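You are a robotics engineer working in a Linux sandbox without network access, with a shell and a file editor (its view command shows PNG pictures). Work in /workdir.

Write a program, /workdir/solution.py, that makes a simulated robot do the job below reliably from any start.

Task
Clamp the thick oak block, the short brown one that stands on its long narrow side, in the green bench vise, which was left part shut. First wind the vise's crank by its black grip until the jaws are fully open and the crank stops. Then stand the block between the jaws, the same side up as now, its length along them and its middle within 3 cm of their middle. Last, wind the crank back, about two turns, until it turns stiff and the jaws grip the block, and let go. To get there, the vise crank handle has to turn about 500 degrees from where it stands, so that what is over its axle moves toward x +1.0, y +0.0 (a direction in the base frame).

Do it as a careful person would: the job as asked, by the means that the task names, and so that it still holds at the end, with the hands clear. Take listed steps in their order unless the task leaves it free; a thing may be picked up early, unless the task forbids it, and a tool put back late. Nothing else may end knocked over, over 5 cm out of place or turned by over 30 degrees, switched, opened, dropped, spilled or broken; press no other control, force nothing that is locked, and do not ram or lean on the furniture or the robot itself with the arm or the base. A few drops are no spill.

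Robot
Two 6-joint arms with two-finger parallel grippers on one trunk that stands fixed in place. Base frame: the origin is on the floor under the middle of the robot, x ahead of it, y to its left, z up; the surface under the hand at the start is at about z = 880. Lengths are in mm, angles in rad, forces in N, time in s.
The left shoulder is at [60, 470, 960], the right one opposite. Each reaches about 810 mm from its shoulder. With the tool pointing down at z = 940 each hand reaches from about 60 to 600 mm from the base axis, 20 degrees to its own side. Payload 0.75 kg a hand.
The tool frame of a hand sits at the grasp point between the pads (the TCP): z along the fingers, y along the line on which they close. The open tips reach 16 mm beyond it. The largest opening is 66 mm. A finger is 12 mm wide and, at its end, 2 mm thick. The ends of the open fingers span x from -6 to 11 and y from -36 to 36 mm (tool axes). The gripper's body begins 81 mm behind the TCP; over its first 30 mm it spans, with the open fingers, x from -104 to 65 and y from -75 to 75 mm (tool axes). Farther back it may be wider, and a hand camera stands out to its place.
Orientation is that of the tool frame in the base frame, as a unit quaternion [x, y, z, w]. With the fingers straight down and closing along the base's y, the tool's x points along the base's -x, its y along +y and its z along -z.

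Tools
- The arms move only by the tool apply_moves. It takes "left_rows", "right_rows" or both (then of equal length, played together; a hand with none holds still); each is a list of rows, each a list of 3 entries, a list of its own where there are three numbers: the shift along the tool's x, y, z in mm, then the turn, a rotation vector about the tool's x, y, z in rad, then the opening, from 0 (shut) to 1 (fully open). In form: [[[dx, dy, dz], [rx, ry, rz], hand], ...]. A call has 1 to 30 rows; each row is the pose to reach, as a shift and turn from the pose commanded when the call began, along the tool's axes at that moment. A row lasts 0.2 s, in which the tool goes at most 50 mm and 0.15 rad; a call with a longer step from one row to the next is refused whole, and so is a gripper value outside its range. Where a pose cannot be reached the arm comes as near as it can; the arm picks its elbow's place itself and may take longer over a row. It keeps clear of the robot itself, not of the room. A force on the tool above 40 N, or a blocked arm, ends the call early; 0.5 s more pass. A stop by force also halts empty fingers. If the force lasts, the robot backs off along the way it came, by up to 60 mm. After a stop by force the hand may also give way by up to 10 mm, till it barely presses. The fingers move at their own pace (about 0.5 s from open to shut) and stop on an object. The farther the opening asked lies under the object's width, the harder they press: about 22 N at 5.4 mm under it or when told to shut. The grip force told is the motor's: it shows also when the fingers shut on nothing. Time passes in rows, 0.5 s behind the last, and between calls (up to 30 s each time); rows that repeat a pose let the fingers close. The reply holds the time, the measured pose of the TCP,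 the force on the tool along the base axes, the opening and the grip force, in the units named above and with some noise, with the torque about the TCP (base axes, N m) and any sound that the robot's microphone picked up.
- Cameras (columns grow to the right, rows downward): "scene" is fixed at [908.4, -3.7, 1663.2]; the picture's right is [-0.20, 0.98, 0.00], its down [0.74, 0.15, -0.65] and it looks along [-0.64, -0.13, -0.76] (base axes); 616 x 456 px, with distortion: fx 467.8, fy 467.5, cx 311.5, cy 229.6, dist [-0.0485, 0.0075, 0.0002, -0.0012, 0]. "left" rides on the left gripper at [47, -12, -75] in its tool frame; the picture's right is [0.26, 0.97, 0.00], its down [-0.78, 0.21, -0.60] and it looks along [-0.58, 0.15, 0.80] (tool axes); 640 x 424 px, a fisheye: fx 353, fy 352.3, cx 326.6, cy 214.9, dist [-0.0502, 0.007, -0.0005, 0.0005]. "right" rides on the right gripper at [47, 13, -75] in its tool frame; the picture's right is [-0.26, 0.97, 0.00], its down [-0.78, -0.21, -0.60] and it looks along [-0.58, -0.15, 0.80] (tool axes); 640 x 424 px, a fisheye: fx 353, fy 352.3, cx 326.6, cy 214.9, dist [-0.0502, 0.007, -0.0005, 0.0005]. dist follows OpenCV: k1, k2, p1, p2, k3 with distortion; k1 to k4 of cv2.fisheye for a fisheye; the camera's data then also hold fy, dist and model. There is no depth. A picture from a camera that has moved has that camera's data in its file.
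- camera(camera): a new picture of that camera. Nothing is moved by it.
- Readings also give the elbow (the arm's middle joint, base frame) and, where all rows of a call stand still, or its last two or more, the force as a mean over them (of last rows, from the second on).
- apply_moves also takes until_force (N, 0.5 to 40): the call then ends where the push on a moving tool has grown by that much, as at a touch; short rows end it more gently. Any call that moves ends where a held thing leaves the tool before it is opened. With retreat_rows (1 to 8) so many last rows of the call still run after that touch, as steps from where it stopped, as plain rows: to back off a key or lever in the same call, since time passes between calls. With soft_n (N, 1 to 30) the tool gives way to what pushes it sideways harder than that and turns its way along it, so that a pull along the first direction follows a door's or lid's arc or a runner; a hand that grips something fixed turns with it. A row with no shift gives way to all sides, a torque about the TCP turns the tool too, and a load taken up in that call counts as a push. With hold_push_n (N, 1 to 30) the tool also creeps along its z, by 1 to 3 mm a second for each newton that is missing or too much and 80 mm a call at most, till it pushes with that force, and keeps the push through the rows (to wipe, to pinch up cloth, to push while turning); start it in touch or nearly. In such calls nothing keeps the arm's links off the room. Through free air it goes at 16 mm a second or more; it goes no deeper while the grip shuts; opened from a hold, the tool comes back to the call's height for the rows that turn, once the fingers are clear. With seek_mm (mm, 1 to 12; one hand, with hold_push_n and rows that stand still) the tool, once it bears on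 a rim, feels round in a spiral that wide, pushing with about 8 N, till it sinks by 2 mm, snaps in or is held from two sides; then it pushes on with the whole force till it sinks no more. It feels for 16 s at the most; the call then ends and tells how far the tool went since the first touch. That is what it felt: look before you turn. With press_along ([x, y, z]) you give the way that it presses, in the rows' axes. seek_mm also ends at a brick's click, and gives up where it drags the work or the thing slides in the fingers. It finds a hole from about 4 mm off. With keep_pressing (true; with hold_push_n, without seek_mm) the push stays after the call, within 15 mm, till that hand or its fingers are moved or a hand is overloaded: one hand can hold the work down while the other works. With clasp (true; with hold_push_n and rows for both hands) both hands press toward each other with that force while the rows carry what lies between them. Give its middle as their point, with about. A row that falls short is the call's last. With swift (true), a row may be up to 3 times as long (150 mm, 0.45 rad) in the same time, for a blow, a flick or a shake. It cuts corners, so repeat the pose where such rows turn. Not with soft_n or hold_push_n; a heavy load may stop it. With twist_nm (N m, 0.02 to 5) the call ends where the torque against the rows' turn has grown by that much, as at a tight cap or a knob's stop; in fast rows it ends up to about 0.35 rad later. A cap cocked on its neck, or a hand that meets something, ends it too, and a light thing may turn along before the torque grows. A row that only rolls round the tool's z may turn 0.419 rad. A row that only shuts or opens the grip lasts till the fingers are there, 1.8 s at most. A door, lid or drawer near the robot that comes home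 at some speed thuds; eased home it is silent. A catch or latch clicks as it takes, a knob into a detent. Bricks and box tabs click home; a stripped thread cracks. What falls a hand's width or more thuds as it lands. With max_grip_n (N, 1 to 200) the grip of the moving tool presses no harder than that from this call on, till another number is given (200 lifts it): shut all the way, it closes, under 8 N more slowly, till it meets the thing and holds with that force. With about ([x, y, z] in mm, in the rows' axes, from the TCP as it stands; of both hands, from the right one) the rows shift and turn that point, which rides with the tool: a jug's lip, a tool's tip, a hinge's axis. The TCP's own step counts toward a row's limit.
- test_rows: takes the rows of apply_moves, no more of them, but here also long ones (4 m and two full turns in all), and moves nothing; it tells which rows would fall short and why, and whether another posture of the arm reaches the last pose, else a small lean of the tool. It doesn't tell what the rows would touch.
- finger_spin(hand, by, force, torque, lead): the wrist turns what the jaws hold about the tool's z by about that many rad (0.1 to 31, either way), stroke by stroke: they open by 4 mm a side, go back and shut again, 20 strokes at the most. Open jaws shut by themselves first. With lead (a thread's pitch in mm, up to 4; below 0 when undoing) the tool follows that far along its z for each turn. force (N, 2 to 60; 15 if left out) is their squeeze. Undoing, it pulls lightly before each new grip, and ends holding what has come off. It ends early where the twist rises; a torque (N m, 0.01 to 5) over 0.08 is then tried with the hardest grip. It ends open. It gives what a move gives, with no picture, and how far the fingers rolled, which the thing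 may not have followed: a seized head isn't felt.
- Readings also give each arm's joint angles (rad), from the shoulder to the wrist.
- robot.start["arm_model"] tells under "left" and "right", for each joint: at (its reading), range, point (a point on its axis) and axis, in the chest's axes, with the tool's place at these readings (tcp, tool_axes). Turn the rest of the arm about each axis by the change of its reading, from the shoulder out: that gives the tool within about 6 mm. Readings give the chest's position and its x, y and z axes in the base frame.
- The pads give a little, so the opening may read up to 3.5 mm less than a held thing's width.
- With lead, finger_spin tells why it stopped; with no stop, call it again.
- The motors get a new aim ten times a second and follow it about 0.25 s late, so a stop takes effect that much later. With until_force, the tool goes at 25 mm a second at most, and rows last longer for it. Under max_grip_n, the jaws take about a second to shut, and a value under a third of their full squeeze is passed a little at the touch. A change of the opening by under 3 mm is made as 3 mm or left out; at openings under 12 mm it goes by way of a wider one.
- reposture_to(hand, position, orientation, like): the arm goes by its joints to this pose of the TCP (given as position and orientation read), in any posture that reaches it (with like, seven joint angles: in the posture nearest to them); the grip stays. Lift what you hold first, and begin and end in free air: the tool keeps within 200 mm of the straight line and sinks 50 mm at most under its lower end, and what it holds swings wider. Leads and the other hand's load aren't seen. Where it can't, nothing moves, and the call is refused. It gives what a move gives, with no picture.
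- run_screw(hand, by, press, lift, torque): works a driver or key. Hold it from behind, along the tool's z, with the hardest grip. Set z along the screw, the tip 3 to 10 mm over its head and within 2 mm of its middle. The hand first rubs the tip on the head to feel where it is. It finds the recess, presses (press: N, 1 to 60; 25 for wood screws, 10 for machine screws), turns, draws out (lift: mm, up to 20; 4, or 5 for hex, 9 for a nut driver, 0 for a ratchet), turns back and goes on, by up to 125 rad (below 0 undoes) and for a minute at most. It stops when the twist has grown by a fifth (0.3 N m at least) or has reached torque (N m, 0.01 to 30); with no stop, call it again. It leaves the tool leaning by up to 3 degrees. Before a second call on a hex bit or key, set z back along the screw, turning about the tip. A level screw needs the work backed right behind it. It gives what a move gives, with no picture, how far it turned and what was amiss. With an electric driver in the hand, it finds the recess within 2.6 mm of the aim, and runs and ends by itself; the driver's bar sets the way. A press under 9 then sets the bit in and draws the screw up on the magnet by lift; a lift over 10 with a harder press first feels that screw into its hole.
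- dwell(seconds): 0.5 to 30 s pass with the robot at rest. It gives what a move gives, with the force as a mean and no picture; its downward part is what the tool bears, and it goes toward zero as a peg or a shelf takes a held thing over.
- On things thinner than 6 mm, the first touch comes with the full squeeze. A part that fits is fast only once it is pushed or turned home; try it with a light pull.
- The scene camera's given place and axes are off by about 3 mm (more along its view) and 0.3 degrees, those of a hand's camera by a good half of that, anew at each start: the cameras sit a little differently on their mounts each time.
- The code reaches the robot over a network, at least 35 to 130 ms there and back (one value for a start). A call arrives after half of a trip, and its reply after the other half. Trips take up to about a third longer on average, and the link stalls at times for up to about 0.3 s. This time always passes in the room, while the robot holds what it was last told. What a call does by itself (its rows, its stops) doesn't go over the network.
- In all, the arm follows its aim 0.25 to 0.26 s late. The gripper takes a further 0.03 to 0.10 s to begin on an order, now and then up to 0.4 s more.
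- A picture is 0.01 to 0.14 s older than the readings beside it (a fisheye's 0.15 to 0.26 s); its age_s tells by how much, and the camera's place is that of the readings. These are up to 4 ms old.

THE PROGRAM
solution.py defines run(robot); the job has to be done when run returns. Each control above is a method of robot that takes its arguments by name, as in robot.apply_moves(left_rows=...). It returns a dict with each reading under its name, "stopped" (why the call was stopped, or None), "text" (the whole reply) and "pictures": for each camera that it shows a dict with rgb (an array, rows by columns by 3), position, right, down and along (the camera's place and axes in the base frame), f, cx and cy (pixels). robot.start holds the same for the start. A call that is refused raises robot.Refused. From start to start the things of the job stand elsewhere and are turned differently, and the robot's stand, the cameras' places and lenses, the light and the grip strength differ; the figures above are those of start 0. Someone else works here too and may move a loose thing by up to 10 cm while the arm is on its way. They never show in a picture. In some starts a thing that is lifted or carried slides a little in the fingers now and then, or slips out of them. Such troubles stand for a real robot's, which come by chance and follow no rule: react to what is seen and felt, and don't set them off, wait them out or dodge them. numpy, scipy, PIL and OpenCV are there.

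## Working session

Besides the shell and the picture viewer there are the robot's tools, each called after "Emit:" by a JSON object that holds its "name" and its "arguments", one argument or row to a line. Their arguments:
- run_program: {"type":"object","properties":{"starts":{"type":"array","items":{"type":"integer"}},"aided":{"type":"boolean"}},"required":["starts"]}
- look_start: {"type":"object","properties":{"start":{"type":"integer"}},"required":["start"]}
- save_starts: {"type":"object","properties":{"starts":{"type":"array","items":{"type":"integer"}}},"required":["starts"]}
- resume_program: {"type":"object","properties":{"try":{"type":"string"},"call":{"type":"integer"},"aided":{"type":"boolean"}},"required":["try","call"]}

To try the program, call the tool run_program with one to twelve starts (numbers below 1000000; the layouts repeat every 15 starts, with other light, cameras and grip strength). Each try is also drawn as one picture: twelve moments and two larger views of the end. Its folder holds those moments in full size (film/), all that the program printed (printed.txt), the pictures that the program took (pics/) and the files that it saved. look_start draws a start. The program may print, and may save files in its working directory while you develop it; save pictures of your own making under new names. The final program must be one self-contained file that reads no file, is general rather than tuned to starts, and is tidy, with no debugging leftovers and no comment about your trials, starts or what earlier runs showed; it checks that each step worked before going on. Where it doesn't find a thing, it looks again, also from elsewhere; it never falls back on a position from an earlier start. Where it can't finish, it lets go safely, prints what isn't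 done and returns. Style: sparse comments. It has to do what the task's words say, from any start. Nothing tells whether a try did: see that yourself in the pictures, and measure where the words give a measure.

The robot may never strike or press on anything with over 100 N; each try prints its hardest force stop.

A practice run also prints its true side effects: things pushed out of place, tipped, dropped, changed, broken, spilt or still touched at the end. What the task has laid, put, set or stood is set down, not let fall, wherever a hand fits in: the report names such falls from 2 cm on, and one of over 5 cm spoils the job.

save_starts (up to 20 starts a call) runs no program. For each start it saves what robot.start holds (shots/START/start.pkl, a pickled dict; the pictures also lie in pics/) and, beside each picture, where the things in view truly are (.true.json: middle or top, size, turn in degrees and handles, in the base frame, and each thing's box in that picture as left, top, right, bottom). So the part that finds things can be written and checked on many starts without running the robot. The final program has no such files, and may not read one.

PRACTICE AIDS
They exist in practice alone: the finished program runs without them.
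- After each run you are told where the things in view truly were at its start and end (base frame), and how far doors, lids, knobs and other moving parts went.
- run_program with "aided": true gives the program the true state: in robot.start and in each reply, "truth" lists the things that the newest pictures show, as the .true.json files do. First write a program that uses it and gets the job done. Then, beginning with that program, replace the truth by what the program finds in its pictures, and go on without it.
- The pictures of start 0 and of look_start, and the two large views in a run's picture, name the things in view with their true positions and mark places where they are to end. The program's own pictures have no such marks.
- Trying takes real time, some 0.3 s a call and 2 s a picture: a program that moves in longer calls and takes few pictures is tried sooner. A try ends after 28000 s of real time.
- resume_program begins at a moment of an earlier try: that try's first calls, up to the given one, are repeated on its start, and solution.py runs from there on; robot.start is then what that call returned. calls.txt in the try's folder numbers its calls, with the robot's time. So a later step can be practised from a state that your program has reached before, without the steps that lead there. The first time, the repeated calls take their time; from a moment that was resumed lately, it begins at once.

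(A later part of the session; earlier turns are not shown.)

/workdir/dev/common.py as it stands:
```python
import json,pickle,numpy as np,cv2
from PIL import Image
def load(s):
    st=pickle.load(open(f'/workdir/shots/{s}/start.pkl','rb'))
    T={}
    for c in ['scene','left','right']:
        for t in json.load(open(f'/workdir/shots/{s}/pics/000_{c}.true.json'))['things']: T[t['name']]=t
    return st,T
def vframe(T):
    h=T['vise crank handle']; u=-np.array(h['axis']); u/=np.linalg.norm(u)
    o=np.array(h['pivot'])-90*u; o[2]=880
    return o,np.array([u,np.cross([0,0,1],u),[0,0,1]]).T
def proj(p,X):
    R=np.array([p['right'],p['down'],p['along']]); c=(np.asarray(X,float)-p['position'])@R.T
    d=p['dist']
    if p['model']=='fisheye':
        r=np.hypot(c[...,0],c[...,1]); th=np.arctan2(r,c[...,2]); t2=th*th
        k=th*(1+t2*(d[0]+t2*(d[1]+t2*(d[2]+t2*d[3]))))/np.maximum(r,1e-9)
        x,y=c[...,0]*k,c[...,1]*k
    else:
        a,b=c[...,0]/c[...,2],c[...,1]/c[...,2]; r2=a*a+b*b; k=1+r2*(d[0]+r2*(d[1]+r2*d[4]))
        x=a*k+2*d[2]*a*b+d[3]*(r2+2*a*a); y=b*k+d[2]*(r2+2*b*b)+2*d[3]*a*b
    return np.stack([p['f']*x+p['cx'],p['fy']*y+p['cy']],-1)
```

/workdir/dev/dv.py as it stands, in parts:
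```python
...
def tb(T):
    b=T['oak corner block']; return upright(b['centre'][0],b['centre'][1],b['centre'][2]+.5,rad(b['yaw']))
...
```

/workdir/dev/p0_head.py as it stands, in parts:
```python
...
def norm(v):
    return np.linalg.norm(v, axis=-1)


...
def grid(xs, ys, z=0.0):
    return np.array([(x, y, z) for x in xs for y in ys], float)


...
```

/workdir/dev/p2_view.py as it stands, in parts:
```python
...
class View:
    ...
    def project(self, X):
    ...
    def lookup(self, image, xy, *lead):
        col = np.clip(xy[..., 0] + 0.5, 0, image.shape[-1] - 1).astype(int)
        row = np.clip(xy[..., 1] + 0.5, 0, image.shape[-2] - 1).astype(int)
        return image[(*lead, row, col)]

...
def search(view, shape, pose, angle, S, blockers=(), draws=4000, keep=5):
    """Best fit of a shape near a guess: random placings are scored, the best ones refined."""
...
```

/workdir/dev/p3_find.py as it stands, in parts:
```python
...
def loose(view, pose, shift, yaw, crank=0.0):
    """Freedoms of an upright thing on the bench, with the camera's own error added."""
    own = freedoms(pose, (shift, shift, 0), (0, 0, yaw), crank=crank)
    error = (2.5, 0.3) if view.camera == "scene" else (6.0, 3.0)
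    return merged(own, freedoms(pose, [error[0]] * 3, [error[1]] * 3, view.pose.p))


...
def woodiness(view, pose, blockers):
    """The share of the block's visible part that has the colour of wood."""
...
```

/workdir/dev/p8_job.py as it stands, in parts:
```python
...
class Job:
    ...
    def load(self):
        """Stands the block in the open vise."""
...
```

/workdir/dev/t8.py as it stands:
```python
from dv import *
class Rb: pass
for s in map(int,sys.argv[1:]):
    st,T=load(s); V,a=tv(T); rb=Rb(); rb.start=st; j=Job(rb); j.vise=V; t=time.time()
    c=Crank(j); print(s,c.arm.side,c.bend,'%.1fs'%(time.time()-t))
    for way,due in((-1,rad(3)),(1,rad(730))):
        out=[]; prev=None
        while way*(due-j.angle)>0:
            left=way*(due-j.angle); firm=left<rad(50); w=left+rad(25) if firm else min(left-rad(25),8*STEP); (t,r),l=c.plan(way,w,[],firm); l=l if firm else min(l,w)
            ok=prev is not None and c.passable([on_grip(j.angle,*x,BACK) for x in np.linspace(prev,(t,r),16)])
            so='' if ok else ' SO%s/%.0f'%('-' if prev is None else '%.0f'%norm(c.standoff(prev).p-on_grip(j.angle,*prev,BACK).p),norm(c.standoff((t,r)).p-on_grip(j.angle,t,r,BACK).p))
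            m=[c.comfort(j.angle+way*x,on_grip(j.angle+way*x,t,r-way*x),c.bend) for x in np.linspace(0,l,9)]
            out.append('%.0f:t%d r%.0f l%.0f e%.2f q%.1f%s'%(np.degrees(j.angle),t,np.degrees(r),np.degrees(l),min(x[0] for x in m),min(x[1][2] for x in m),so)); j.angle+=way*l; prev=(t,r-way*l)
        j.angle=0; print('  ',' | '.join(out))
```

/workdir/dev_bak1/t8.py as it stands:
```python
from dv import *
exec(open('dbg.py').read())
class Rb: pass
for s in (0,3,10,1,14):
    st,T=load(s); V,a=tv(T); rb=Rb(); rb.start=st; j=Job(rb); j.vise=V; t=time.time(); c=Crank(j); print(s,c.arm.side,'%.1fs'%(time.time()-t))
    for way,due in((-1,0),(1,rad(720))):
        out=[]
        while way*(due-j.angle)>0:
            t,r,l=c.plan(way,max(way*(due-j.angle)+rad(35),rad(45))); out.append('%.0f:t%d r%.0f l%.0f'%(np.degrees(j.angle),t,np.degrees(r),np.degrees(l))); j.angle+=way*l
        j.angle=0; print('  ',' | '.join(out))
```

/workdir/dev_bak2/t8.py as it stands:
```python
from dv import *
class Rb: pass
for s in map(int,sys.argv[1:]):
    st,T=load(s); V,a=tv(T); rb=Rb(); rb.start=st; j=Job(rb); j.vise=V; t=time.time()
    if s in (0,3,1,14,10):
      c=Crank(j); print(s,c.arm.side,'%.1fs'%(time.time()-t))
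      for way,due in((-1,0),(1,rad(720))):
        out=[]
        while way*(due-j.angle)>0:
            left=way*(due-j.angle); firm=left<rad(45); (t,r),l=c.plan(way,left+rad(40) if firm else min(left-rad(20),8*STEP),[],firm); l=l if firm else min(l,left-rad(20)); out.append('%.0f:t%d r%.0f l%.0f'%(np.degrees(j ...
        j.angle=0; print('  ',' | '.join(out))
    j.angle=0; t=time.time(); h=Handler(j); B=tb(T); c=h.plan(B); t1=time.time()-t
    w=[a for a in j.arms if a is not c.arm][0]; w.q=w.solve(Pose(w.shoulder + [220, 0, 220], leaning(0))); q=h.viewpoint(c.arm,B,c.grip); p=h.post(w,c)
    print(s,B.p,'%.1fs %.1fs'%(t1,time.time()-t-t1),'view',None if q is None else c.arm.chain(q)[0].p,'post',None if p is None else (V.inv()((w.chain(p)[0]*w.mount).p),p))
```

View /workdir/pics/m.png

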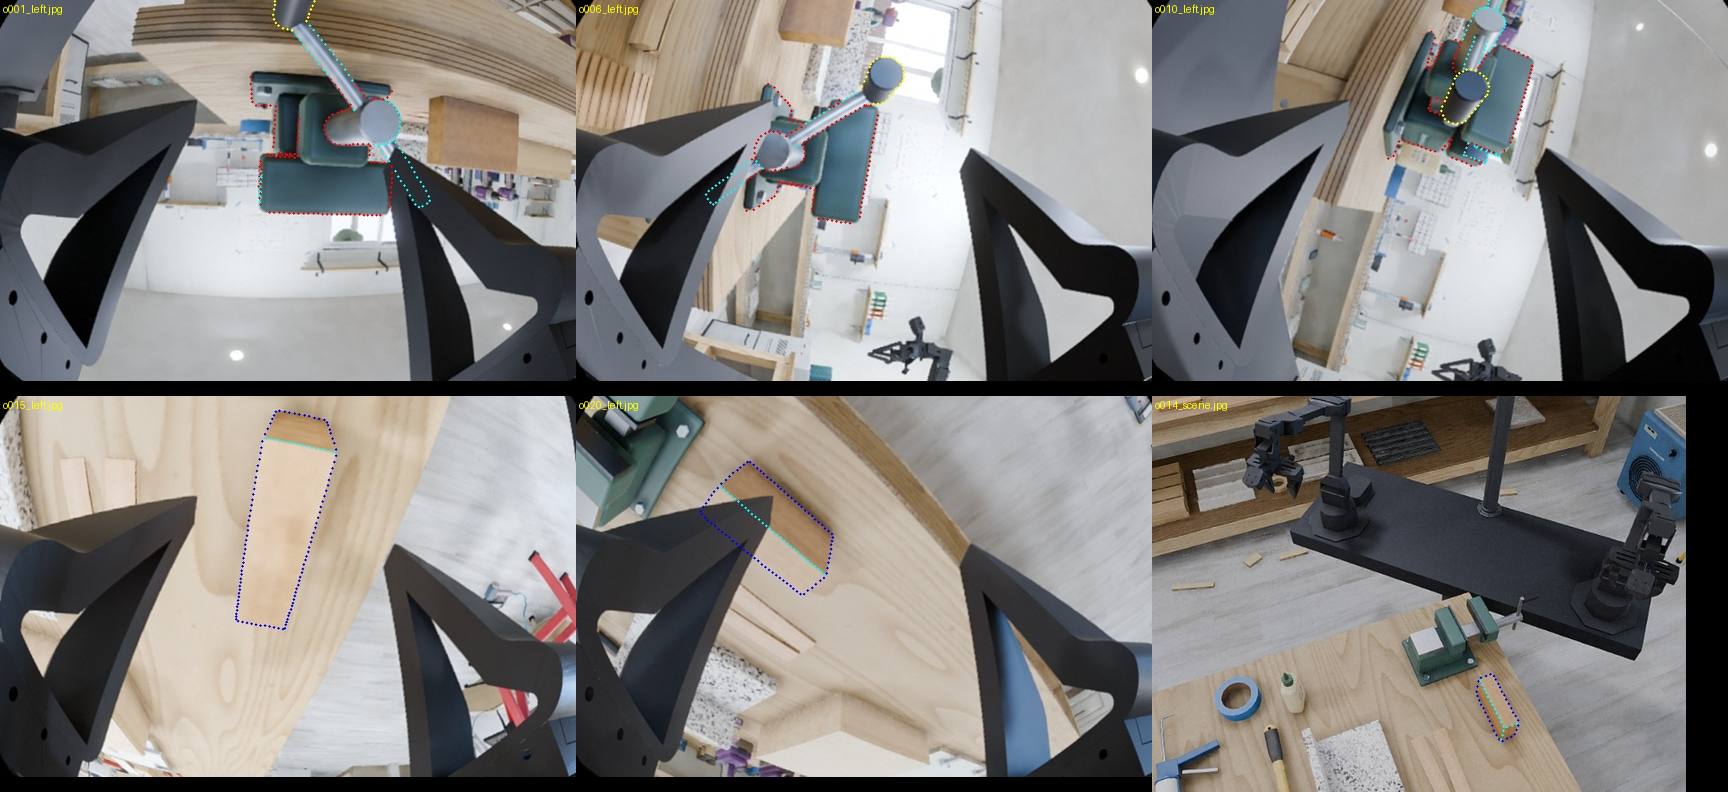

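```bash
cd /workdir/runs; grep -E '^    sent|take|REPLY' 011_start2/printed.txt | cut -c1-150 | head -60; echo; grep -E '^    sent|take|REPLY' 011_start4/printed.txt | cut -c1-150
```

```text
  take 500.55 80 -20.0 off [-0.2  0.1 -1. ] [ 0.9  0.6  2.  -0.8 -1.   0. ]
    sent 461 done 472.2 lead 11.6 push 8 F 15 [  6.  -11.8  -6.5] 17.4 [  2.8   0.5 -16.6] 471.3
    sent 421 done 441.0 lead 20.5 push 9 F 19 [-12.   13.   -7.4] 17.2 [-12.4   0.5 -26.9] 441.0
    sent 381 done 389.9 lead 9.3 push 15 F 35 [-21.5  26.7   7.3] 17.5 [-14.4  -0.2  -1.7] 390.1
  take 390.1 80 -14.86 off [ 0.3 -0.3  1.1] [ 0.8  0.3  1.9 -1.1 -0.8  0.5]
    sent 350 done 352.6 lead 2.5 push 14 F 19 [-13.3  12.7   4.4] 19.1 [-3.3  0.8  1.2] 351.3
    sent 310 done 311.5 lead 1.4 push 14 F 20 [-15.1  10.8   6.1] 19.2 [-1.1  1.9  1.5] 309.6
    sent 270 done 269.8 lead -0.4 push 7 F 14 [-7.6  8.8  7.4] 19.2 [ 0.1  1.8 -0.6] 268.2
  take 263.54 60 -89.82 off [-0.3 -0.6 -1.1] [ 0.8  0.7  1.8 -0.3 -0.9 -1.4]
    sent 224 done 221.1 lead -2.5 push 0 F 8 [-3.5  5.7  4.7] 17.3 [-1.8 -1.1 -3.3] 219.8
    sent 184 done 182.9 lead -0.7 push -4 F 7 [-4.   1.   5.7] 17.1 [-1.  -0.9 -0.9] 182.5
    sent 144 done 143.9 lead 0.2 push -11 F 12 [-9.7  4.8  5.6] 16.8 [-0.7 -0.7 -1.3] 144.7
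  take 145.36 80 -8.89 off [-1.  -0.4 -0.8] [ 0.8  0.6  2.  -0.8 -1.   0.2]
    sent 105 done 116.6 lead 11.3 push 10 F 17 [  9.6 -12.9  -6.8] 17.7 [  3.8   0.4 -15.8] 116.0
    sent 65 done 86.0 lead 20.7 push 10 F 13 [-8.2  5.2 -9.3] 16.8 [-11.8   0.4 -27.9] 86.7
left REPLY ['stopped in row 7 (left hand): the force on the tool passed its limit at 40 N (the readings are from after the stop); the commanded pose i
    sent 31 done 63.2 lead 31.7 push -2 F 6 [ 6.  -1.7 -0.3] 16.7 [0. 0. 0.] 64.1
  take 77.15 70 -76.99 off [ 0.6 -0.2 -0.5] [ 1.   0.4  2.1 -0.2 -0.9 -1.2]
    sent 37 done 50.3 lead 13.2 push 14 F 27 [-17.1  21.   -4.1] 17.4 [-12.   -0.4 -13.4] 50.1
    sent 28 done 38.0 lead 9.8 push 16 F 25 [-17.   18.2  -3. ] 17.4 [-10.6  -0.1  -8.3] 37.7
  take 38.51 80 -37.98 off [ 0.8 -0.6 -1.6] [ 0.9  0.3  2.  -0.9 -0.8 -0. ]
    sent 36 done 38.6 lead 3.1 push 6 F 12 [-7.5  9.6 -0.8] 18.8 [-3.1  0.1 -2.8] 38.8
    sent 33 done 37.3 lead 4.8 push 10 F 18 [-11.3  13.9  -1.6] 18.7 [-5.1  0.1 -4.1] 37.6
    sent 30 done 34.7 lead 5.2 push 11 F 20 [-12.5  16.1  -1.2] 18.5 [-5.5  0.1 -4.6] 34.8
    sent 27 done 32.0 lead 5.5 push 11 F 18 [-13.4  12.7   0. ] 18.4 [-6.1  0.4 -4.6] 32.2
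    sent 24 done 29.1 lead 5.5 push 14 F 21 [-15.1  13.9  -0.9] 18.4 [-6.4  0.1 -4.3] 29.3
    sent 21 done 26.3 lead 5.8 push 11 F 16 [-11.6  10.2  -1.3] 18.4 [-7.   0.6 -4.1] 26.4
    sent 18 done 22.6 lead 5.1 push 14 F 22 [-15.8  14.6   0.6] 18.3 [-6.3  0.6 -3.2] 22.6
    sent 15 done 18.7 lead 4.2 push 13 F 19 [-14.5  11.8   1.3] 18.3 [-5.4  0.6 -2.2] 18.7
    sent 12 done 15.9 lead 4.4 push 13 F 16 [-13.4   8.5   0.6] 18.3 [-5.7  0.8 -2. ] 15.8
    sent 9 done 12.9 lead 4.3 push 13 F 16 [-13.4   8.9   0. ] 18.3 [-5.8  1.  -1.6] 12.7
    sent 6 done 10.2 lead 4.7 push 14 F 17 [-13.8  10.3   0.4] 18.3 [-6.3  0.9 -1.2] 10.0
    sent 3 done 7.7 lead 5.2 push 14 F 18 [-14.4  11.5   1. ] 18.3 [-7.  1. -1.] 7.4
    sent -0 done 5.1 lead 5.6 push 15 F 20 [-15.5  12.6   1.5] 18.3 [-7.7  1.  -0.8] 4.7
    sent -3 done 2.2 lead 5.6 push 17 F 21 [-16.5  13.1   2.2] 18.1 [-7.8  1.  -0.6] 1.6
    sent -6 done 0.4 lead 6.9 push 23 F 31 [-22.6  20.6   1.8] 18.1 [-9.5  0.7 -0.4] -0.0
    sent -9 done 0.3 lead 9.8 push 23 F 32 [-22.3  23.3   3.6] 18.1 [-13.5   0.3  -0.3] -0.0
left REPLY ['stopped in row 2 (left hand): the force on the tool passed its limit at 40 N (the readings are from after the stop); the commanded pose i
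    sent -12 done 0.4 lead 12.9 push -3 F 5 [2.9 3.8 1.6] 18.1 [0. 0. 0.] -0.0
  take -0.13 80 30.08 off [-0.5  0.2  0.4] [ 0.7  0.4  1.7 -1.3 -1.   1.5]
    sent 40 done 40.5 lead -0.6 push 8 F 9 [ 7.5 -2.6  3.4] 19.2 [ 1.1 -1.3 -2.5] 40.8
    sent 80 done 81.4 lead -1.5 push 6 F 17 [  8.8 -14.2   5. ] 19.2 [ 2.9 -0.9 -2.5] 79.8
    sent 120 done 118.6 lead 1.3 push 8 F 12 [ 0.3 -7.9  9.6] 19.0 [ 1.3 -1.   2.8] 115.7
  take 117.12 60 31.38 off [ 0.5  1.5 -0.2] [ 0.8  0.5  1.8 -1.6 -0.9  1.6]
    sent 157 done 156.9 lead 0.2 push 2 F 6 [0.3 1.1 6.1] 18.0 [-0.9 -0.3 -1.3] 156.1
    sent 197 done 193.4 lead 3.7 push 1 F 8 [-2.8 -0.7  7.1] 17.8 [-4.3 -0.4 -4.6] 193.2
    sent 237 done 226.4 lead 10.7 push -0 F 8 [-5.7  1.8  5.8] 17.1 [ -6.4  -0.9 -14.6] 226.1
  take 219.12 70 -1.43 off [ 0.  -0.1 -0.4] [ 0.7  0.7  1.6 -1.3 -0.8  0.8]
    sent 259 done 241.3 lead 17.8 push 1 F 17 [11.8 -9.3 -7. ] 16.8 [ -4.5  -0.4 -26.2] 244.6
left REPLY ['stopped in row 7 (left hand): the force on the tool passed its limit at 40 N (the readings are from after the stop); the commanded pose i
    sent 299 done 262.5 lead 36.6 push -0 F 3 [-1.6 -2.5  0.5] 16.6 [0. 0. 0.] 266.6
  take 264.54 70 21.72 off [-0.3 -0.8 -0. ] [ 0.6  0.8  1.3 -1.6 -1.   1.6]
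    sent 305 done 289.8 lead 14.7 push 17 F 38 [ 28.5 -23.9  -8.3] 18.0 [  9.2   1.2 -18.3] 291.3
left REPLY ['stopped in row 3 (left hand): the force on the tool passed its limit at 40 N (the readings are from after the stop); the commanded pose i
    sent 345 done 298.0 lead 46.5 push -7 F 16 [-12.9   8.7   1.3] 18.1 [0. 0. 0.] 300.0
  take 299.14 70 -13.72 off [-0.3  0.2  0.3] [ 0.7  0.5  1.5 -1.5 -0.7  1. ]
    sent 339 done 329.6 lead 9.6 push 21 F 31 [ 22.5 -21.4  -2. ] 18.1 [12.   0.3 -5.9] 330.7
    sent 379 done 375.1 lead 4.0 push 9 F 16 [  7.8 -12.7   4.5] 17.5 [ 5.6 -1.   0.5] 377.5
    sent 405 done 400.8 lead 4.6 push 9 F 15 [  7.6 -12.    5.3] 17.5 [ 5.6 -1.4  3.3] 403.4
  take 403.86 70 34.19 off [ 0.2  1.2 -0.2] [ 0.8  0.4  1.8 -1.5 -0.9  1.7]

  take 500.16 50 25.0 off [-0.4 -1.5  0.3] [ 0.8 -0.1  2.8 -0.6 -0.5  0.9]
    sent 460 done 461.8 lead 1.6 push -7 F 9 [-1.2  3.9  8.2] 16.8 [-2.3  0.8 -2.6] 458.5
    sent 435 done 438.0 lead 2.9 push -4 F 11 [-9.1 -0.9  6.8] 16.8 [-6.  -0.1 -3.2] 433.6
  take 437.31 80 -48.03 off [0.2 1.7 0.9] [ 1.5 -0.   2.8  0.9 -1.2 -1.1]
    sent 397 done 403.0 lead 5.7 push 13 F 17 [ -5.1 -15.3  -3.7] 19.0 [-4.6 -4.6 -4.1] 401.4
    sent 357 done 358.1 lead 0.8 push 7 F 11 [-2.6 -6.8  7.6] 18.5 [-1.2 -0.3 -0.1] 361.7
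    sent 317 done 318.0 lead 0.6 push 8 F 10 [-4.8 -0.3  8.6] 18.2 [0.7 1.9 2.9] 320.1
  take 318.49 70 -47.95 off [ 1.3 -0.1 -1.5] [ 0.7 -0.5  2.8  0.5 -0.5 -1.1]
    sent 278 done 281.3 lead 2.8 push 3 F 7 [5.4 2.5 4.2] 19.0 [6.9 8.4 5.2] 283.0
    sent 238 done 243.6 lead 5.1 push 10 F 12 [7.8 6.1 5.9] 19.0 [ 9.7 10.5 -0.3] 242.3
    sent 211 done 217.1 lead 6.6 push 10 F 11 [8.6 6.4 1.5] 19.0 [ 9.2 10.2 -4.5] 214.7
  take 214.4 50 -37.11 off [ 0.7 -0.1 -0.9] [ 1.   0.   2.8  0.8 -0.7 -1. ]
    sent 174 done 176.3 lead 1.9 push 0 F 5 [-1.   2.4  4. ] 17.0 [-0.4  3.7 -3.4] 169.6
    sent 134 done 136.9 lead 2.5 push -6 F 7 [-4.4 -0.5  5.3] 16.8 [ 0.4  3.1 -2.7] 126.7
    sent 94 done 96.8 lead 2.4 push -8 F 11 [-7.3  1.1  7.9] 16.8 [-1.   1.4 -3.5] 86.3
  take 89.6 50 -81.8 off [1.3 1.5 1.2] [ 1.7  0.2  2.5  1.7 -1.4 -1.8]
    sent 50 done 54.1 lead 4.5 push 9 F 19 [  0.3 -18.7  -2.9] 17.0 [-1.7 -3.1 -5. ] 52.6
    sent 23 done 25.1 lead 2.3 push 7 F 20 [  4.8 -19.1   3.5] 17.0 [-0.5 -4.8  0.9] 25.2
  take 25.3 80 -25.11 off [ 1.4 -0.1  1.4] [ 1.2 -0.5  2.8  0.7 -0.7 -0.9]
    sent 22 done 24.1 lead 1.8 push 8 F 9 [-6.9 -6.2  0.1] 19.8 [-1.3 -1.9 -1.2] 25.7
    sent 19 done 21.0 lead 1.8 push 8 F 9 [-3.4 -8.4  0.6] 19.8 [-1.3 -1.9 -1. ] 22.9
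    sent 16 done 17.7 lead 1.4 push 8 F 9 [-4.7 -7.3 -0.3] 19.8 [-0.9 -1.5 -0.8] 19.8
    sent 13 done 15.0 lead 1.7 push 7 F 7 [-5.1 -4.3 -1.5] 19.8 [-1.2 -2.  -0.8] 17.4
    sent 10 done 11.5 lead 1.2 push 5 F 5 [-2.9 -4.3 -0.9] 19.8 [-0.8 -1.4 -0.8] 14.4
    sent 7 done 8.3 lead 1.0 push 4 F 4 [-2.8 -3.  -0.5] 19.8 [-0.5 -1.3 -1. ] 11.7
    sent 4 done 4.4 lead 0.1 push 3 F 6 [-2.1 -2.4  4.5] 19.8 [ 0.4 -0.5 -0.8] 8.9
    sent 1 done 2.0 lead 0.7 push 3 F 6 [ 1.3 -5.5 -0.9] 19.8 [-0.3 -1.2 -0.8] 7.3
    sent -2 done -1.7 lead 0.0 push 0 F 13 [ 8.2 -8.6 -6.1] 19.8 [ 0.3 -0.5 -0.9] 4.9
    sent -5 done -4.2 lead 0.5 push 4 F 11 [ 4.8 -9.8  0.8] 19.8 [-0.3 -0.9 -0.4] 3.0
    sent -8 done -7.4 lead 0.3 push 6 F 13 [  3.4 -10.2   6.5] 19.8 [ 0.1 -0.5  0.4] 0.5
    sent -11 done -8.8 lead 2.0 push 8 F 18 [  6.  -15.9   6.6] 19.8 [-1.7 -1.9  1.6] -0.0
    sent -14 done -9.3 lead 4.4 push 6 F 13 [ 3.2 -9.4  8.8] 19.8 [-3.8 -4.5  2.5] -0.0
    sent -17 done -9.9 lead 6.8 push 16 F 19 [ -6.  -14.6  10.9] 20.0 [-5.8 -6.9  3.6] -0.0
    sent -20 done -10.3 lead 9.4 push 21 F 24 [ -6.6 -21.7   8.5] 20.2 [-8.4 -9.2  5. ] -0.0
    sent -23 done -10.6 lead 12.1 push 27 F 30 [ -8.7 -26.9  10. ] 20.2 [-10.8 -11.8   6.1] -0.0
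    sent -26 done -10.8 lead 14.9 push 33 F 34 [-17.5 -25.8  13.3] 20.5 [-13.3 -14.7   6.8] -0.0
Not done: no standing block was found that a hand can take
```

View /workdir/runs/011_start2/film.png

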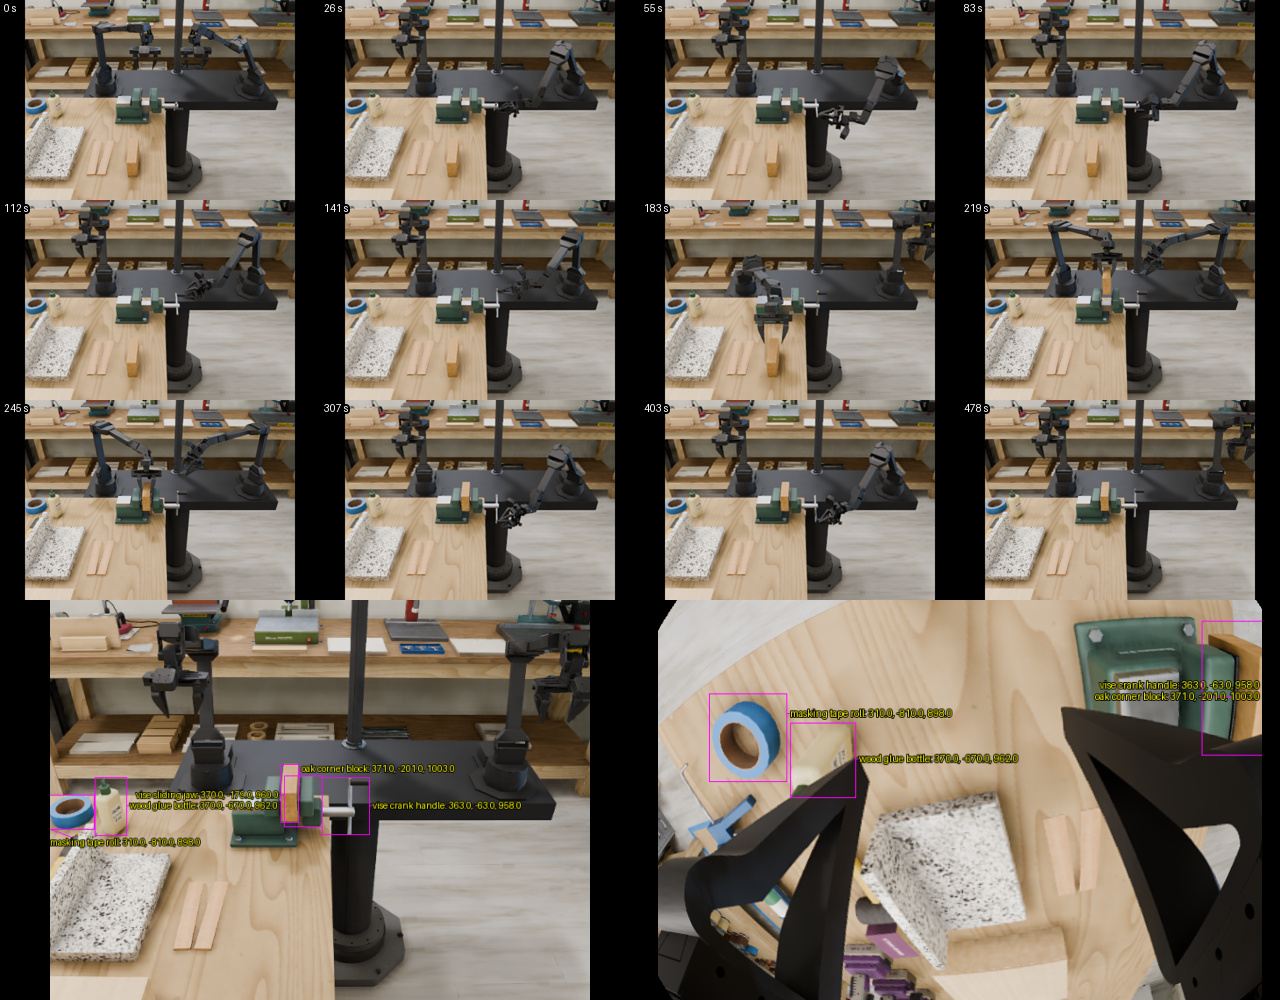

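```bash
cd /workdir/runs; grep -E '^    sent|take|REPLY' 008_start13/printed.txt | cut -c1-150 | head -70
```

```text
  take 500.15 60 -5.0 off [-0.7  0.5  0.3] [ 0.9  0.5  1.9  2.   0.6 -2.4]
    sent 460 done 462.0 lead 1.8 push 0 [-7.9  1.3 -1.8] 17.3 [-4.4 -0.8 -3.4] 462.6
    sent 420 done 422.4 lead 2.2 push 5 [-16.    8.6   2. ] 17.3 [-7.6 -1.6  0.8] 422.0
    sent 380 done 383.5 lead 3.4 push 13 [-16.7  12.4   4.3] 17.3 [-7.4 -0.2  5.4] 381.1
    sent 375 done 378.7 lead 3.6 push 14 [-17.4  15.3   5.5] 17.3 [-7.1 -0.2  5.8] 376.2
  take 376.3 80 -18.74 off [ 0.1 -1.1  0.2] [ 0.8  0.3  1.8  2.   0.8 -2.6]
    sent 336 done 341.4 lead 5.1 push 16 [-16.4   9.8   1.8] 19.8 [-6.2 -0.4  3.5] 337.3
    sent 296 done 300.5 lead 4.2 push 12 [-16.2  14.    4.4] 19.4 [-2.   2.6  5.5] 296.6
    sent 256 done 261.9 lead 5.6 push 5 [-7.5 17.4  5.1] 19.4 [4.1 6.9 6.7] 257.1
    sent 253 done 258.4 lead 5.9 push 6 [-2.8 15.3  6.2] 19.8 [4.9 7.4 6.6] 253.7
  take 251.33 60 -33.43 off [-0.1 -0.5 -0.2] [ 0.7  0.6  1.6  1.9  0.5 -2.8]
    sent 211 done 213.2 lead 1.8 push -6 [-8.6  7.3  1.4] 17.3 [ 2.8  2.9 -0.1] 215.9
    sent 171 done 175.5 lead 4.1 push -3 [-2.8  5.6  1. ] 17.3 [ 5.3  5.2 -3.1] 175.8
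    sent 131 done 136.7 lead 5.3 push 2 [3.8 8.3 0.2] 17.3 [ 5.   6.2 -5.9] 135.3
    sent 128 done 133.1 lead 5.2 push 1 [3.2 8.5 0.3] 17.3 [ 4.9  6.4 -5.7] 131.6
  take 135.62 60 1.93 off [-0.2 -0.6  0.2] [ 0.8  0.5  1.9  1.8  0.7 -2.2]
    sent 96 done 96.1 lead 0.5 push 1 [-12.    5.5  -1.6] 18.4 [-5.  -0.5 -1. ] 97.5
    sent 56 done 58.5 lead 2.9 push 6 [-15.2   9.    2.3] 18.4 [-8.5 -0.8  0.9] 59.0
    sent 23 done 26.4 lead 3.9 push 14 [-19.   15.4   6.2] 18.4 [-8.5  0.1  5.6] 25.3
  take 26.73 70 -11.43 off [ 0.4 -0.1  0. ] [ 0.8  0.3  1.8  1.8  0.7 -2.2]
    sent 24 done 26.7 lead 3.0 push 7 [-7.  -0.1 -0.8] 19.1 [-4.  -0.2 -1. ] 24.5
    sent 21 done 24.7 lead 3.9 push 10 [-10.    2.7  -3.5] 19.1 [-5.5 -0.4 -1. ] 22.5
    sent 18 done 22.7 lead 5.0 push 12 [-12.    3.9  -2.6] 19.1 [-6.9 -0.6 -1.1] 20.4
    sent 15 done 20.6 lead 5.9 push 14 [-14.    8.5  -2.9] 19.1 [-8.2 -0.7 -1.1] 18.1
    sent 12 done 18.2 lead 6.5 push 16 [-16.6  11.9  -2. ] 19.1 [-9.1 -1.  -0.9] 15.5
    sent 9 done 15.3 lead 6.6 push 16 [-17.   11.8  -1.9] 19.1 [-9.2 -0.7 -0.8] 12.8
    sent 6 done 12.2 lead 6.4 push 18 [-18.6  13.   -2.5] 19.1 [-9.1 -0.8  0.2] 9.4
    sent 3 done 9.3 lead 6.6 push 17 [-17.2  12.5  -3.3] 19.1 [-9.2 -0.7  0.9] 6.3
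    sent -0 done 6.2 lead 6.5 push 18 [-18.5  13.5  -0.8] 19.1 [-9.1 -0.6  1.7] 3.2
    sent -3 done 3.1 lead 6.4 push 18 [-18.5  12.9  -1.2] 19.1 [-8.9 -0.6  2.2] -0.0
    sent -6 done 3.1 lead 9.3 push 23 [-23.8  19.3  -1.6] 19.1 [-12.9  -1.    2.7] -0.0
    sent -9 done 2.9 lead 12.2 push 30 [-30.9  26.6   0.1] 19.1 [-16.9  -1.7   2.6] -0.0
left REPLY ['stopped in row 2 (left hand): the force on the tool passed its limit at 40 N (the readings are from after the stop); the commanded pose i
    sent -12 done 3.1 lead 15.4 push -3 [3.  0.8 2.6] 19.1 [0. 0. 0.] -0.0
  take 0.15 60 119.69 off [-0.4 -0.2 -0.2] [ 0.6  0.8  1.4  1.9  1.6 -0.1]
    sent 40 done 39.8 lead 0.3 push 8 [11.1 -9.9  0.5] 18.0 [ 0.5 -2.9  0.3] 37.2
    sent 80 done 82.9 lead -2.8 push 1 [  9.4 -11.4   0.5] 18.0 [-2.1 -4.5 -3.3] 78.1
    sent 120 done 121.5 lead -1.7 push -4 [ 5.3 -8.1 -0.6] 17.6 [-2.  -3.5 -3.7] 115.2
  take 117.0 60 88.5 off [ 0.9 -1.6  0.2] [ 0.7  0.8  1.6  1.8  1.5 -0.8]
    sent 157 done 158.0 lead -1.0 push 3 [-2.9  3.1  0. ] 18.4 [ 1.1 -1.2 -1. ] 158.6
    sent 197 done 196.3 lead 0.7 push -7 [ 7.3 -4.8  0.1] 18.0 [-1.  -3.2  0.6] 198.3
    sent 235 done 230.7 lead 4.8 push -4 [ 6.6 -6.2 -0.6] 18.0 [-5.7 -5.8 -3.3] 231.2
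  take 227.28 80 84.32 off [ 1.6 -1.  -0.4] [ 0.6  0.9  1.4  1.9  1.3 -0.9]
    sent 267 done 257.3 lead 10.0 push 4 [11.8 -9.2 -6.4] 19.4 [ -6.   -5.1 -12.6] 257.7
    sent 307 done 301.3 lead 6.0 push 19 [ 25.9 -28.6  -5.7] 19.8 [ -2.   -8.7 -10.4] 298.3
    sent 342 done 342.5 lead -0.9 push 18 [ 19.  -25.6  -2.3] 19.4 [-2.8 -9.1 -4.5] 336.6
  take 337.18 60 122.53 off [ 0.8 -0.9 -0.7] [ 0.6  0.9  1.2  2.   1.6 -0. ]
    sent 377 done 374.8 lead 2.4 push 16 [ 17.1 -14.3  -0.3] 18.0 [ 3.9 -3.2 -1.7] 372.3
    sent 417 done 419.7 lead -2.5 push 5 [ 14.3 -18.7  -1.1] 18.0 [ 0.1 -5.4 -3.8] 412.9
    sent 457 done 461.7 lead -4.5 push -8 [ 12.  -16.2  -4.6] 17.6 [ 0.3 -4.2 -6.1] 451.9
    sent 460 done 464.1 lead -4.4 push -8 [ 12.6 -17.6  -4.6] 17.6 [ 0.4 -4.2 -6. ] 454.3
  take 456.69 60 105.92 off [ 0.4 -1.4 -2. ] [ 0.7  0.8  1.6  1.9  1.6 -0.6]
    sent 497 done 497.8 lead -1.1 push 1 [-1.3  2.4  0.7] 18.0 [ 0.7 -0.8 -1.5] 500.4
    sent 537 done 535.9 lead 0.8 push -5 [ 5.2 -3.3  1. ] 18.0 [-1.  -2.5  0.5] 539.9
    sent 577 done 573.5 lead 3.2 push -5 [ 5.9 -6.2  0.9] 18.0 [-4.7 -5.1 -0.2] 577.4
    sent 578 done 574.5 lead 3.1 push -4 [ 5.  -5.1 -0.4] 18.0 [-4.6 -5.2 -0.2] 578.2
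  take 575.27 80 85.52 off [ 1.  -1.5  1. ] [ 0.6  0.9  1.4  2.   1.3 -0.9]
    sent 615 done 600.7 lead 14.5 push 7 [-1.6  0.  -6.9] 19.1 [-10.6  -5.3 -16.6] 601.4
left REPLY ['stopped in row 10 (left hand): the force on the tool passed its limit at 40 N (the readings are from after the stop); the commanded pose 
    sent 655 done 641.3 lead 14.0 push -3 [-11.8   4.6   0.5] 19.4 [0. 0. 0.] 639.4
  take 638.01 60 48.72 off [-0.1  0.  -4.9] [ 0.6  0.9  0.9  1.4  1.4 -0.8]
    sent 678 done 668.0 lead 10.1 push 15 [ 22.5 -23.8  -2.2] 16.6 [  1.6  -5.  -14.6] 670.2
    sent 697 done 691.6 lead 5.2 push 18 [ 20.1 -27.3  -1.4] 16.2 [ -1.3  -6.8 -13.6] 693.1
  take 695.21 70 58.43 off [ 0.9 -1.  -0.1] [ 0.6  0.7  1.3  1.6  1.2 -0.9]
    sent 698 done 695.2 lead 3.0 push 5 [ 6.4 -6.2  1. ] 18.7 [ 3.7  0.1 -2. ] 694.8
    sent 701 done 695.4 lead 5.8 push 18 [ 20.3 -17.1   0.4] 18.7 [ 7.   0.2 -4. ] 694.8
    sent 704 done 697.6 lead 6.6 push 17 [ 18.1 -14.8  -0.3] 18.4 [ 7.7  0.1 -5. ] 696.8
    sent 707 done 700.4 lead 6.8 push 20 [ 20.6 -17.5  -1.2] 18.4 [ 8.1 -0.3 -5.1] 699.6
    sent 710 done 704.1 lead 6.1 push 19 [ 19.6 -16.2  -0.1] 18.4 [ 7.2 -0.4 -5. ] 703.1
    sent 713 done 707.1 lead 6.1 push 19 [ 19.3 -16.9  -1.2] 18.4 [ 7.3 -0.9 -5.2] 706.2
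```

```bash
cd /workdir/dev; export OMP_NUM_THREADS=1; python3 t8.py 0 3 5 10 12 1 14 2>&1 | cut -c1-420
```

```text
crank arm left {1: np.float64(4.154138847220831), -1: np.float64(4.390680475573247)}
0 left -1 6.3s
   500:t80 r-20 l120 e0.51 q1.8 SO-/85 | 380:t80 r-65 l120 e0.39 q1.4 | 260:t60 r-95 l120 e0.34 q1.8 | 140:t80 r-5 l110 e0.48 q1.8 | 30:t80 r-30 l60 e0.58 q1.6
   0:t80 r30 l120 e0.54 q1.7 SO-/85 | 120:t60 r30 l120 e0.34 q1.8 | 240:t70 r0 l120 e0.46 q1.5 | 360:t80 r30 l120 e0.54 q1.7 | 480:t60 r30 l120 e0.33 q1.8 | 600:t70 r-15 l105 e0.47 q1.6 | 705:t70 r15 l105 e0.31 q1.5
crank arm left {1: np.float64(3.2096875610398827), -1: np.float64(3.807724603650181)}
3 left -1 5.5s
   500:t80 r-20 l120 e0.38 q1.4 SO-/85 | 380:t80 r-110 l110 e0.30 q1.1 | 270:t70 r-75 l120 e0.32 q1.3 | 150:t80 r-15 l120 e0.37 q1.5 | 30:t80 r-30 l60 e0.40 q1.2
   0:t80 r30 l120 e0.42 q1.3 SO-/85 | 120:t70 r30 l120 e0.30 q1.4 | 240:t70 r0 l120 e0.26 q1.1 | 360:t80 r30 l120 e0.41 q1.3 | 480:t70 r30 l120 e0.29 q1.3 | 600:t70 r-15 l105 e0.27 q1.1 | 705:t80 r15 l120 e0.31 q1.2
crank arm left {1: np.float64(3.875374551401741), -1: np.float64(4.231521123735598)}
5 left -1 6.2s
   500:t80 r-20 l120 e0.46 q1.6 SO-/85 | 380:t80 r-80 l120 e0.33 q1.2 | 260:t70 r-80 l120 e0.45 q1.5 | 140:t80 r-5 l110 e0.44 q1.7 | 30:t80 r-30 l60 e0.49 q1.4
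   0:t80 r30 l120 e0.51 q1.5 SO-/85 | 120:t70 r30 l120 e0.39 q1.6 | 240:t70 r0 l120 e0.36 q1.3 | 360:t80 r30 l120 e0.50 q1.5 | 480:t70 r30 l120 e0.38 q1.5 | 600:t70 r-15 l105 e0.37 q1.4 | 705:t80 r15 l120 e0.32 q1.4
crank arm left {1: np.float64(4.07202933216222), -1: np.float64(4.301000128438447)}
10 left -1 5.9s
   500:t80 r-20 l120 e0.45 q1.7 SO-/85 | 380:t80 r-65 l120 e0.34 q1.3 | 260:t60 r-95 l120 e0.43 q1.7 | 140:t80 r-5 l110 e0.42 q1.8 | 30:t80 r-30 l60 e0.65 q1.5
   0:t70 r0 l120 e0.39 q1.7 SO-/85 | 120:t60 r30 l120 e0.43 q1.8 | 240:t60 r0 l120 e0.34 q1.4 | 360:t70 r0 l120 e0.40 q1.6 | 480:t60 r30 l120 e0.42 q1.8 | 600:t60 r-15 l105 e0.35 q1.5 | 705:t70 r0 l120 e0.44 q1.5
crank arm left {1: np.float64(3.7782628020457634), -1: np.float64(4.143824415982554)}
12 left -1 6.0s
   500:t80 r-20 l120 e0.40 q1.6 SO-/85 | 380:t80 r-95 l120 e0.32 q1.2 | 260:t60 r-95 l120 e0.33 q1.6 | 140:t80 r-5 l110 e0.38 q1.6 | 30:t80 r-30 l60 e0.57 q1.3
   0:t70 r0 l120 e0.38 q1.5 SO-/85 | 120:t60 r30 l120 e0.34 q1.6 | 240:t70 r0 l120 e0.39 q1.3 | 360:t70 r0 l120 e0.37 q1.5 | 480:t60 r30 l120 e0.32 q1.6 | 600:t70 r-15 l105 e0.42 q1.3 | 705:t70 r0 l120 e0.35 q1.4
crank arm left {1: np.float64(3.69131455237214), -1: np.float64(3.805885463045324)}
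1 left 1 6.0s
   500:t30 r-50 l120 e0.07 q2.4 SO-/85 | 380:t40 r-20 l120 e0.45 q2.3 | 260:t30 r-5 l95 e0.26 q2.4 | 165:t50 r15 l105 e0.11 q2.8 | 60:t50 r45 l32 e0.37 q2.7 | 28:t40 r-28 l118 e0.44 q2.4
   0:t30 r75 l120 e0.44 q2.3 SO-/85 | 120:t30 r90 l75 e0.21 q2.6 SO85/85 | 195:t30 r75 l120 e0.36 q2.4 | 315:t40 r15 l120 e0.38 q2.3 | 435:t30 r15 l60 e0.31 q2.4 | 495:t30 r75 l60 e0.21 q2.5 SO85/85 | 555:t30 r75 l120 e0.36 q2.4 | 675:t50 r-45 l30 e0.46 q2.6 | 705:t40 r15 l105 e0.42 q2.3
crank arm left {1: np.float64(4.383685034422711), -1: np.float64(4.603566838753656)}
14 left -1 6.7s
   500:t60 r-5 l110 e0.37 q2.6 SO-/60 | 390:t80 r-15 l120 e0.35 q2.6 | 270:t60 r-45 l120 e0.39 q2.6 | 150:t60 r-15 l120 e0.36 q2.6 | 30:t80 r-30 l120 e0.35 q2.6
   0:t70 r90 l120 e0.35 q2.6 SO-/85 | 120:t60 r45 l120 e0.38 q2.7 | 240:t70 r30 l120 e0.37 q2.6 | 360:t70 r90 l120 e0.37 q2.6 SO85/85 | 480:t60 r45 l120 e0.40 q2.7 | 600:t70 r0 l105 e0.37 q2.6 | 705:t80 r15 l60 e0.37 q2.7
```

```bash
cd /workdir/dev; cat > t19.py <<'EOF'
from dv import *
np.set_printoptions(precision=2)
for f in sorted(glob.glob('/workdir/runs/0*/k*.pkl')):
    d=pickle.load(open(f,'rb')); r=d['reply']; cam=f.split('_')[-1][:-4]
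    T={t['name']:t for t in r.get('truth',[])}
    b=T.get('oak corner block')
    if b is None or cam=='scene' or b['centre'][2]>930: continue
    v=View(r['pictures'][cam],cam); B=tb(T)
    if norm(B.p-v.pose.p)>330: continue
    fit=search(v,block_shape,B,0.0,loose(v,B,8,3))
    top=fit.pose(grid(np.linspace(-60,60,7),(-10,0,10),42.5)); xy=v.project(top); ok=v.lookup(v.free,xy)>0
    if ok.sum()<3: continue
    px=np.array([v.lookup(v.rgb[...,c],xy[ok]) for c in range(3)],float).T; m=np.median(px,0); l=np.log(m+8)
    print(f[14:],'m %.2f c %.2f n %d w %.2f'%(fit.match,fit.cover,fit.count,woodiness(v,fit.pose,[])),m,l[0]-l[1],l[0]-l[2])
EOF
OMP_NUM_THREADS=1 python3 t19.py | tail -50; sed -n 1,30p t16.py
```

```text
007_start0/k008_right.pkl m 0.53 c 1.89 n 131 w 1.00 [176. 138.  98.] 0.23132913590064952 0.551496663496919
007_start0/k009_right.pkl m 0.45 c 0.63 n 81 w 1.00 [159.  122.   80.5] 0.25045936196117324 0.634991260402872
007_start0/k010_right.pkl m 0.46 c 0.63 n 82 w 1.00 [162. 126.  81.] 0.23795863709935094 0.6471620673181224
008_start1/k009_left.pkl m 0.50 c 1.41 n 124 w 1.00 [195. 161. 130.] 0.18330726411871368 0.3859522938845821
008_start1/k010_left.pkl m 0.46 c 0.68 n 81 w 1.00 [198.5 162.5 125.5] 0.19156511567751622 0.4361989345607835
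008_start1/k011_left.pkl m 0.42 c 0.80 n 117 w 0.77 [179. 145. 114.] 0.20067069546215155 0.4270875721213301
008_start13/k009_right.pkl m 0.52 c 1.73 n 134 w 1.00 [168. 137.  98.] 0.19375025261757717 0.5070449009260845
008_start13/k010_right.pkl m 0.48 c 0.64 n 66 w 1.00 [169. 139. 106.] 0.1857171457950928 0.43995128417933316
008_start13/k011_right.pkl m 0.47 c 0.41 n 100 w 1.00 [155. 131. 106.] 0.15927626767607084 0.35755175241226667
008_start14/k011_left.pkl m 0.41 c 0.96 n 112 w 1.00 [183. 152. 122.] 0.1770996128128033 0.3847389775910477
008_start14/k012_left.pkl m 0.39 c 0.42 n 78 w 1.00 [177.  142.  108.5] 0.2097205309820689 0.46246455207256876
008_start14/k013_left.pkl m 0.42 c 0.41 n 107 w 1.00 [163.5 132.5 104. ] 0.19937577783219407 0.4260843953109008
009_start14/k001_left.pkl m 0.38 c 0.84 n 118 w 1.00 [171. 140. 111.] 0.19017353207664023 0.4082623127292253
009_start14/k002_left.pkl m 0.32 c 0.30 n 82 w 1.00 [188.  151.5 116.5] 0.20607073700561784 0.45380894332575483
009_start14/k003_left.pkl m 0.45 c 0.70 n 107 w 1.00 [175.  138.5 104. ] 0.2224607243842991 0.4909872815463272
011_start2/k011_right.pkl m 0.53 c 1.86 n 112 w 1.00 [182. 147. 110.] 0.2035989552412394 0.47633944769482106
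011_start2/k012_right.pkl m 0.58 c 0.74 n 85 w 1.00 [170.5 138.5 104. ] 0.19756317276257107 0.4660897299245992
011_start4/k015_left.pkl m 0.27 c 0.92 n 130 w 0.34 [220. 197. 172.] 0.1063356498160326 0.23638877806423064
011_start4/k017_left.pkl m 0.27 c 0.90 n 129 w 0.34 [227. 205. 180.] 0.09829334843473347 0.2231435513142097
011_start4/k021_left.pkl m 0.27 c 0.88 n 130 w 0.34 [222. 200. 174.] 0.10054122922187769 0.23407262184640043
011_start4/k025_left.pkl m 0.26 c 0.86 n 130 w 0.34 [198. 179. 156.] 0.09676755193499442 0.2280097409653825
from dv import *
class Rb: pass
np.set_printoptions(precision=2)
for s in map(int,sys.argv[1:]):
    st,T=load(s); V,a=tv(T); B=tb(T); rb=Rb(); rb.start=st; j=Job(rb); v=View(st['pictures']['scene'],'scene')
    f=find_vise(v,a,j.blockers('scene',False)); j.vise=f.pose; bl=j.blockers('scene'); t=time.time()
    fs=[g for g in find_block(v,f.pose,bl) if g.count>12 and oakiness(v,g.pose,bl)[0]>.6]; Bs=f.pose*V.inv()*B
    good=[(i,g) for i,g in enumerate(fs) if norm(g.pose.p-Bs.p)<22][:1]; bad=[(i,g) for i,g in enumerate(fs) if norm(g.pose.p-Bs.p)>40][:1]
    print(s,'' if good else 'MISS',*['#%d %s c %.2f m %.2f n %d |'%(i,(g.pose.p-Bs.p).round(),g.cover,g.match,g.count) for i,g in good+bad],'%.1f'%(time.time()-t),flush=True)
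```

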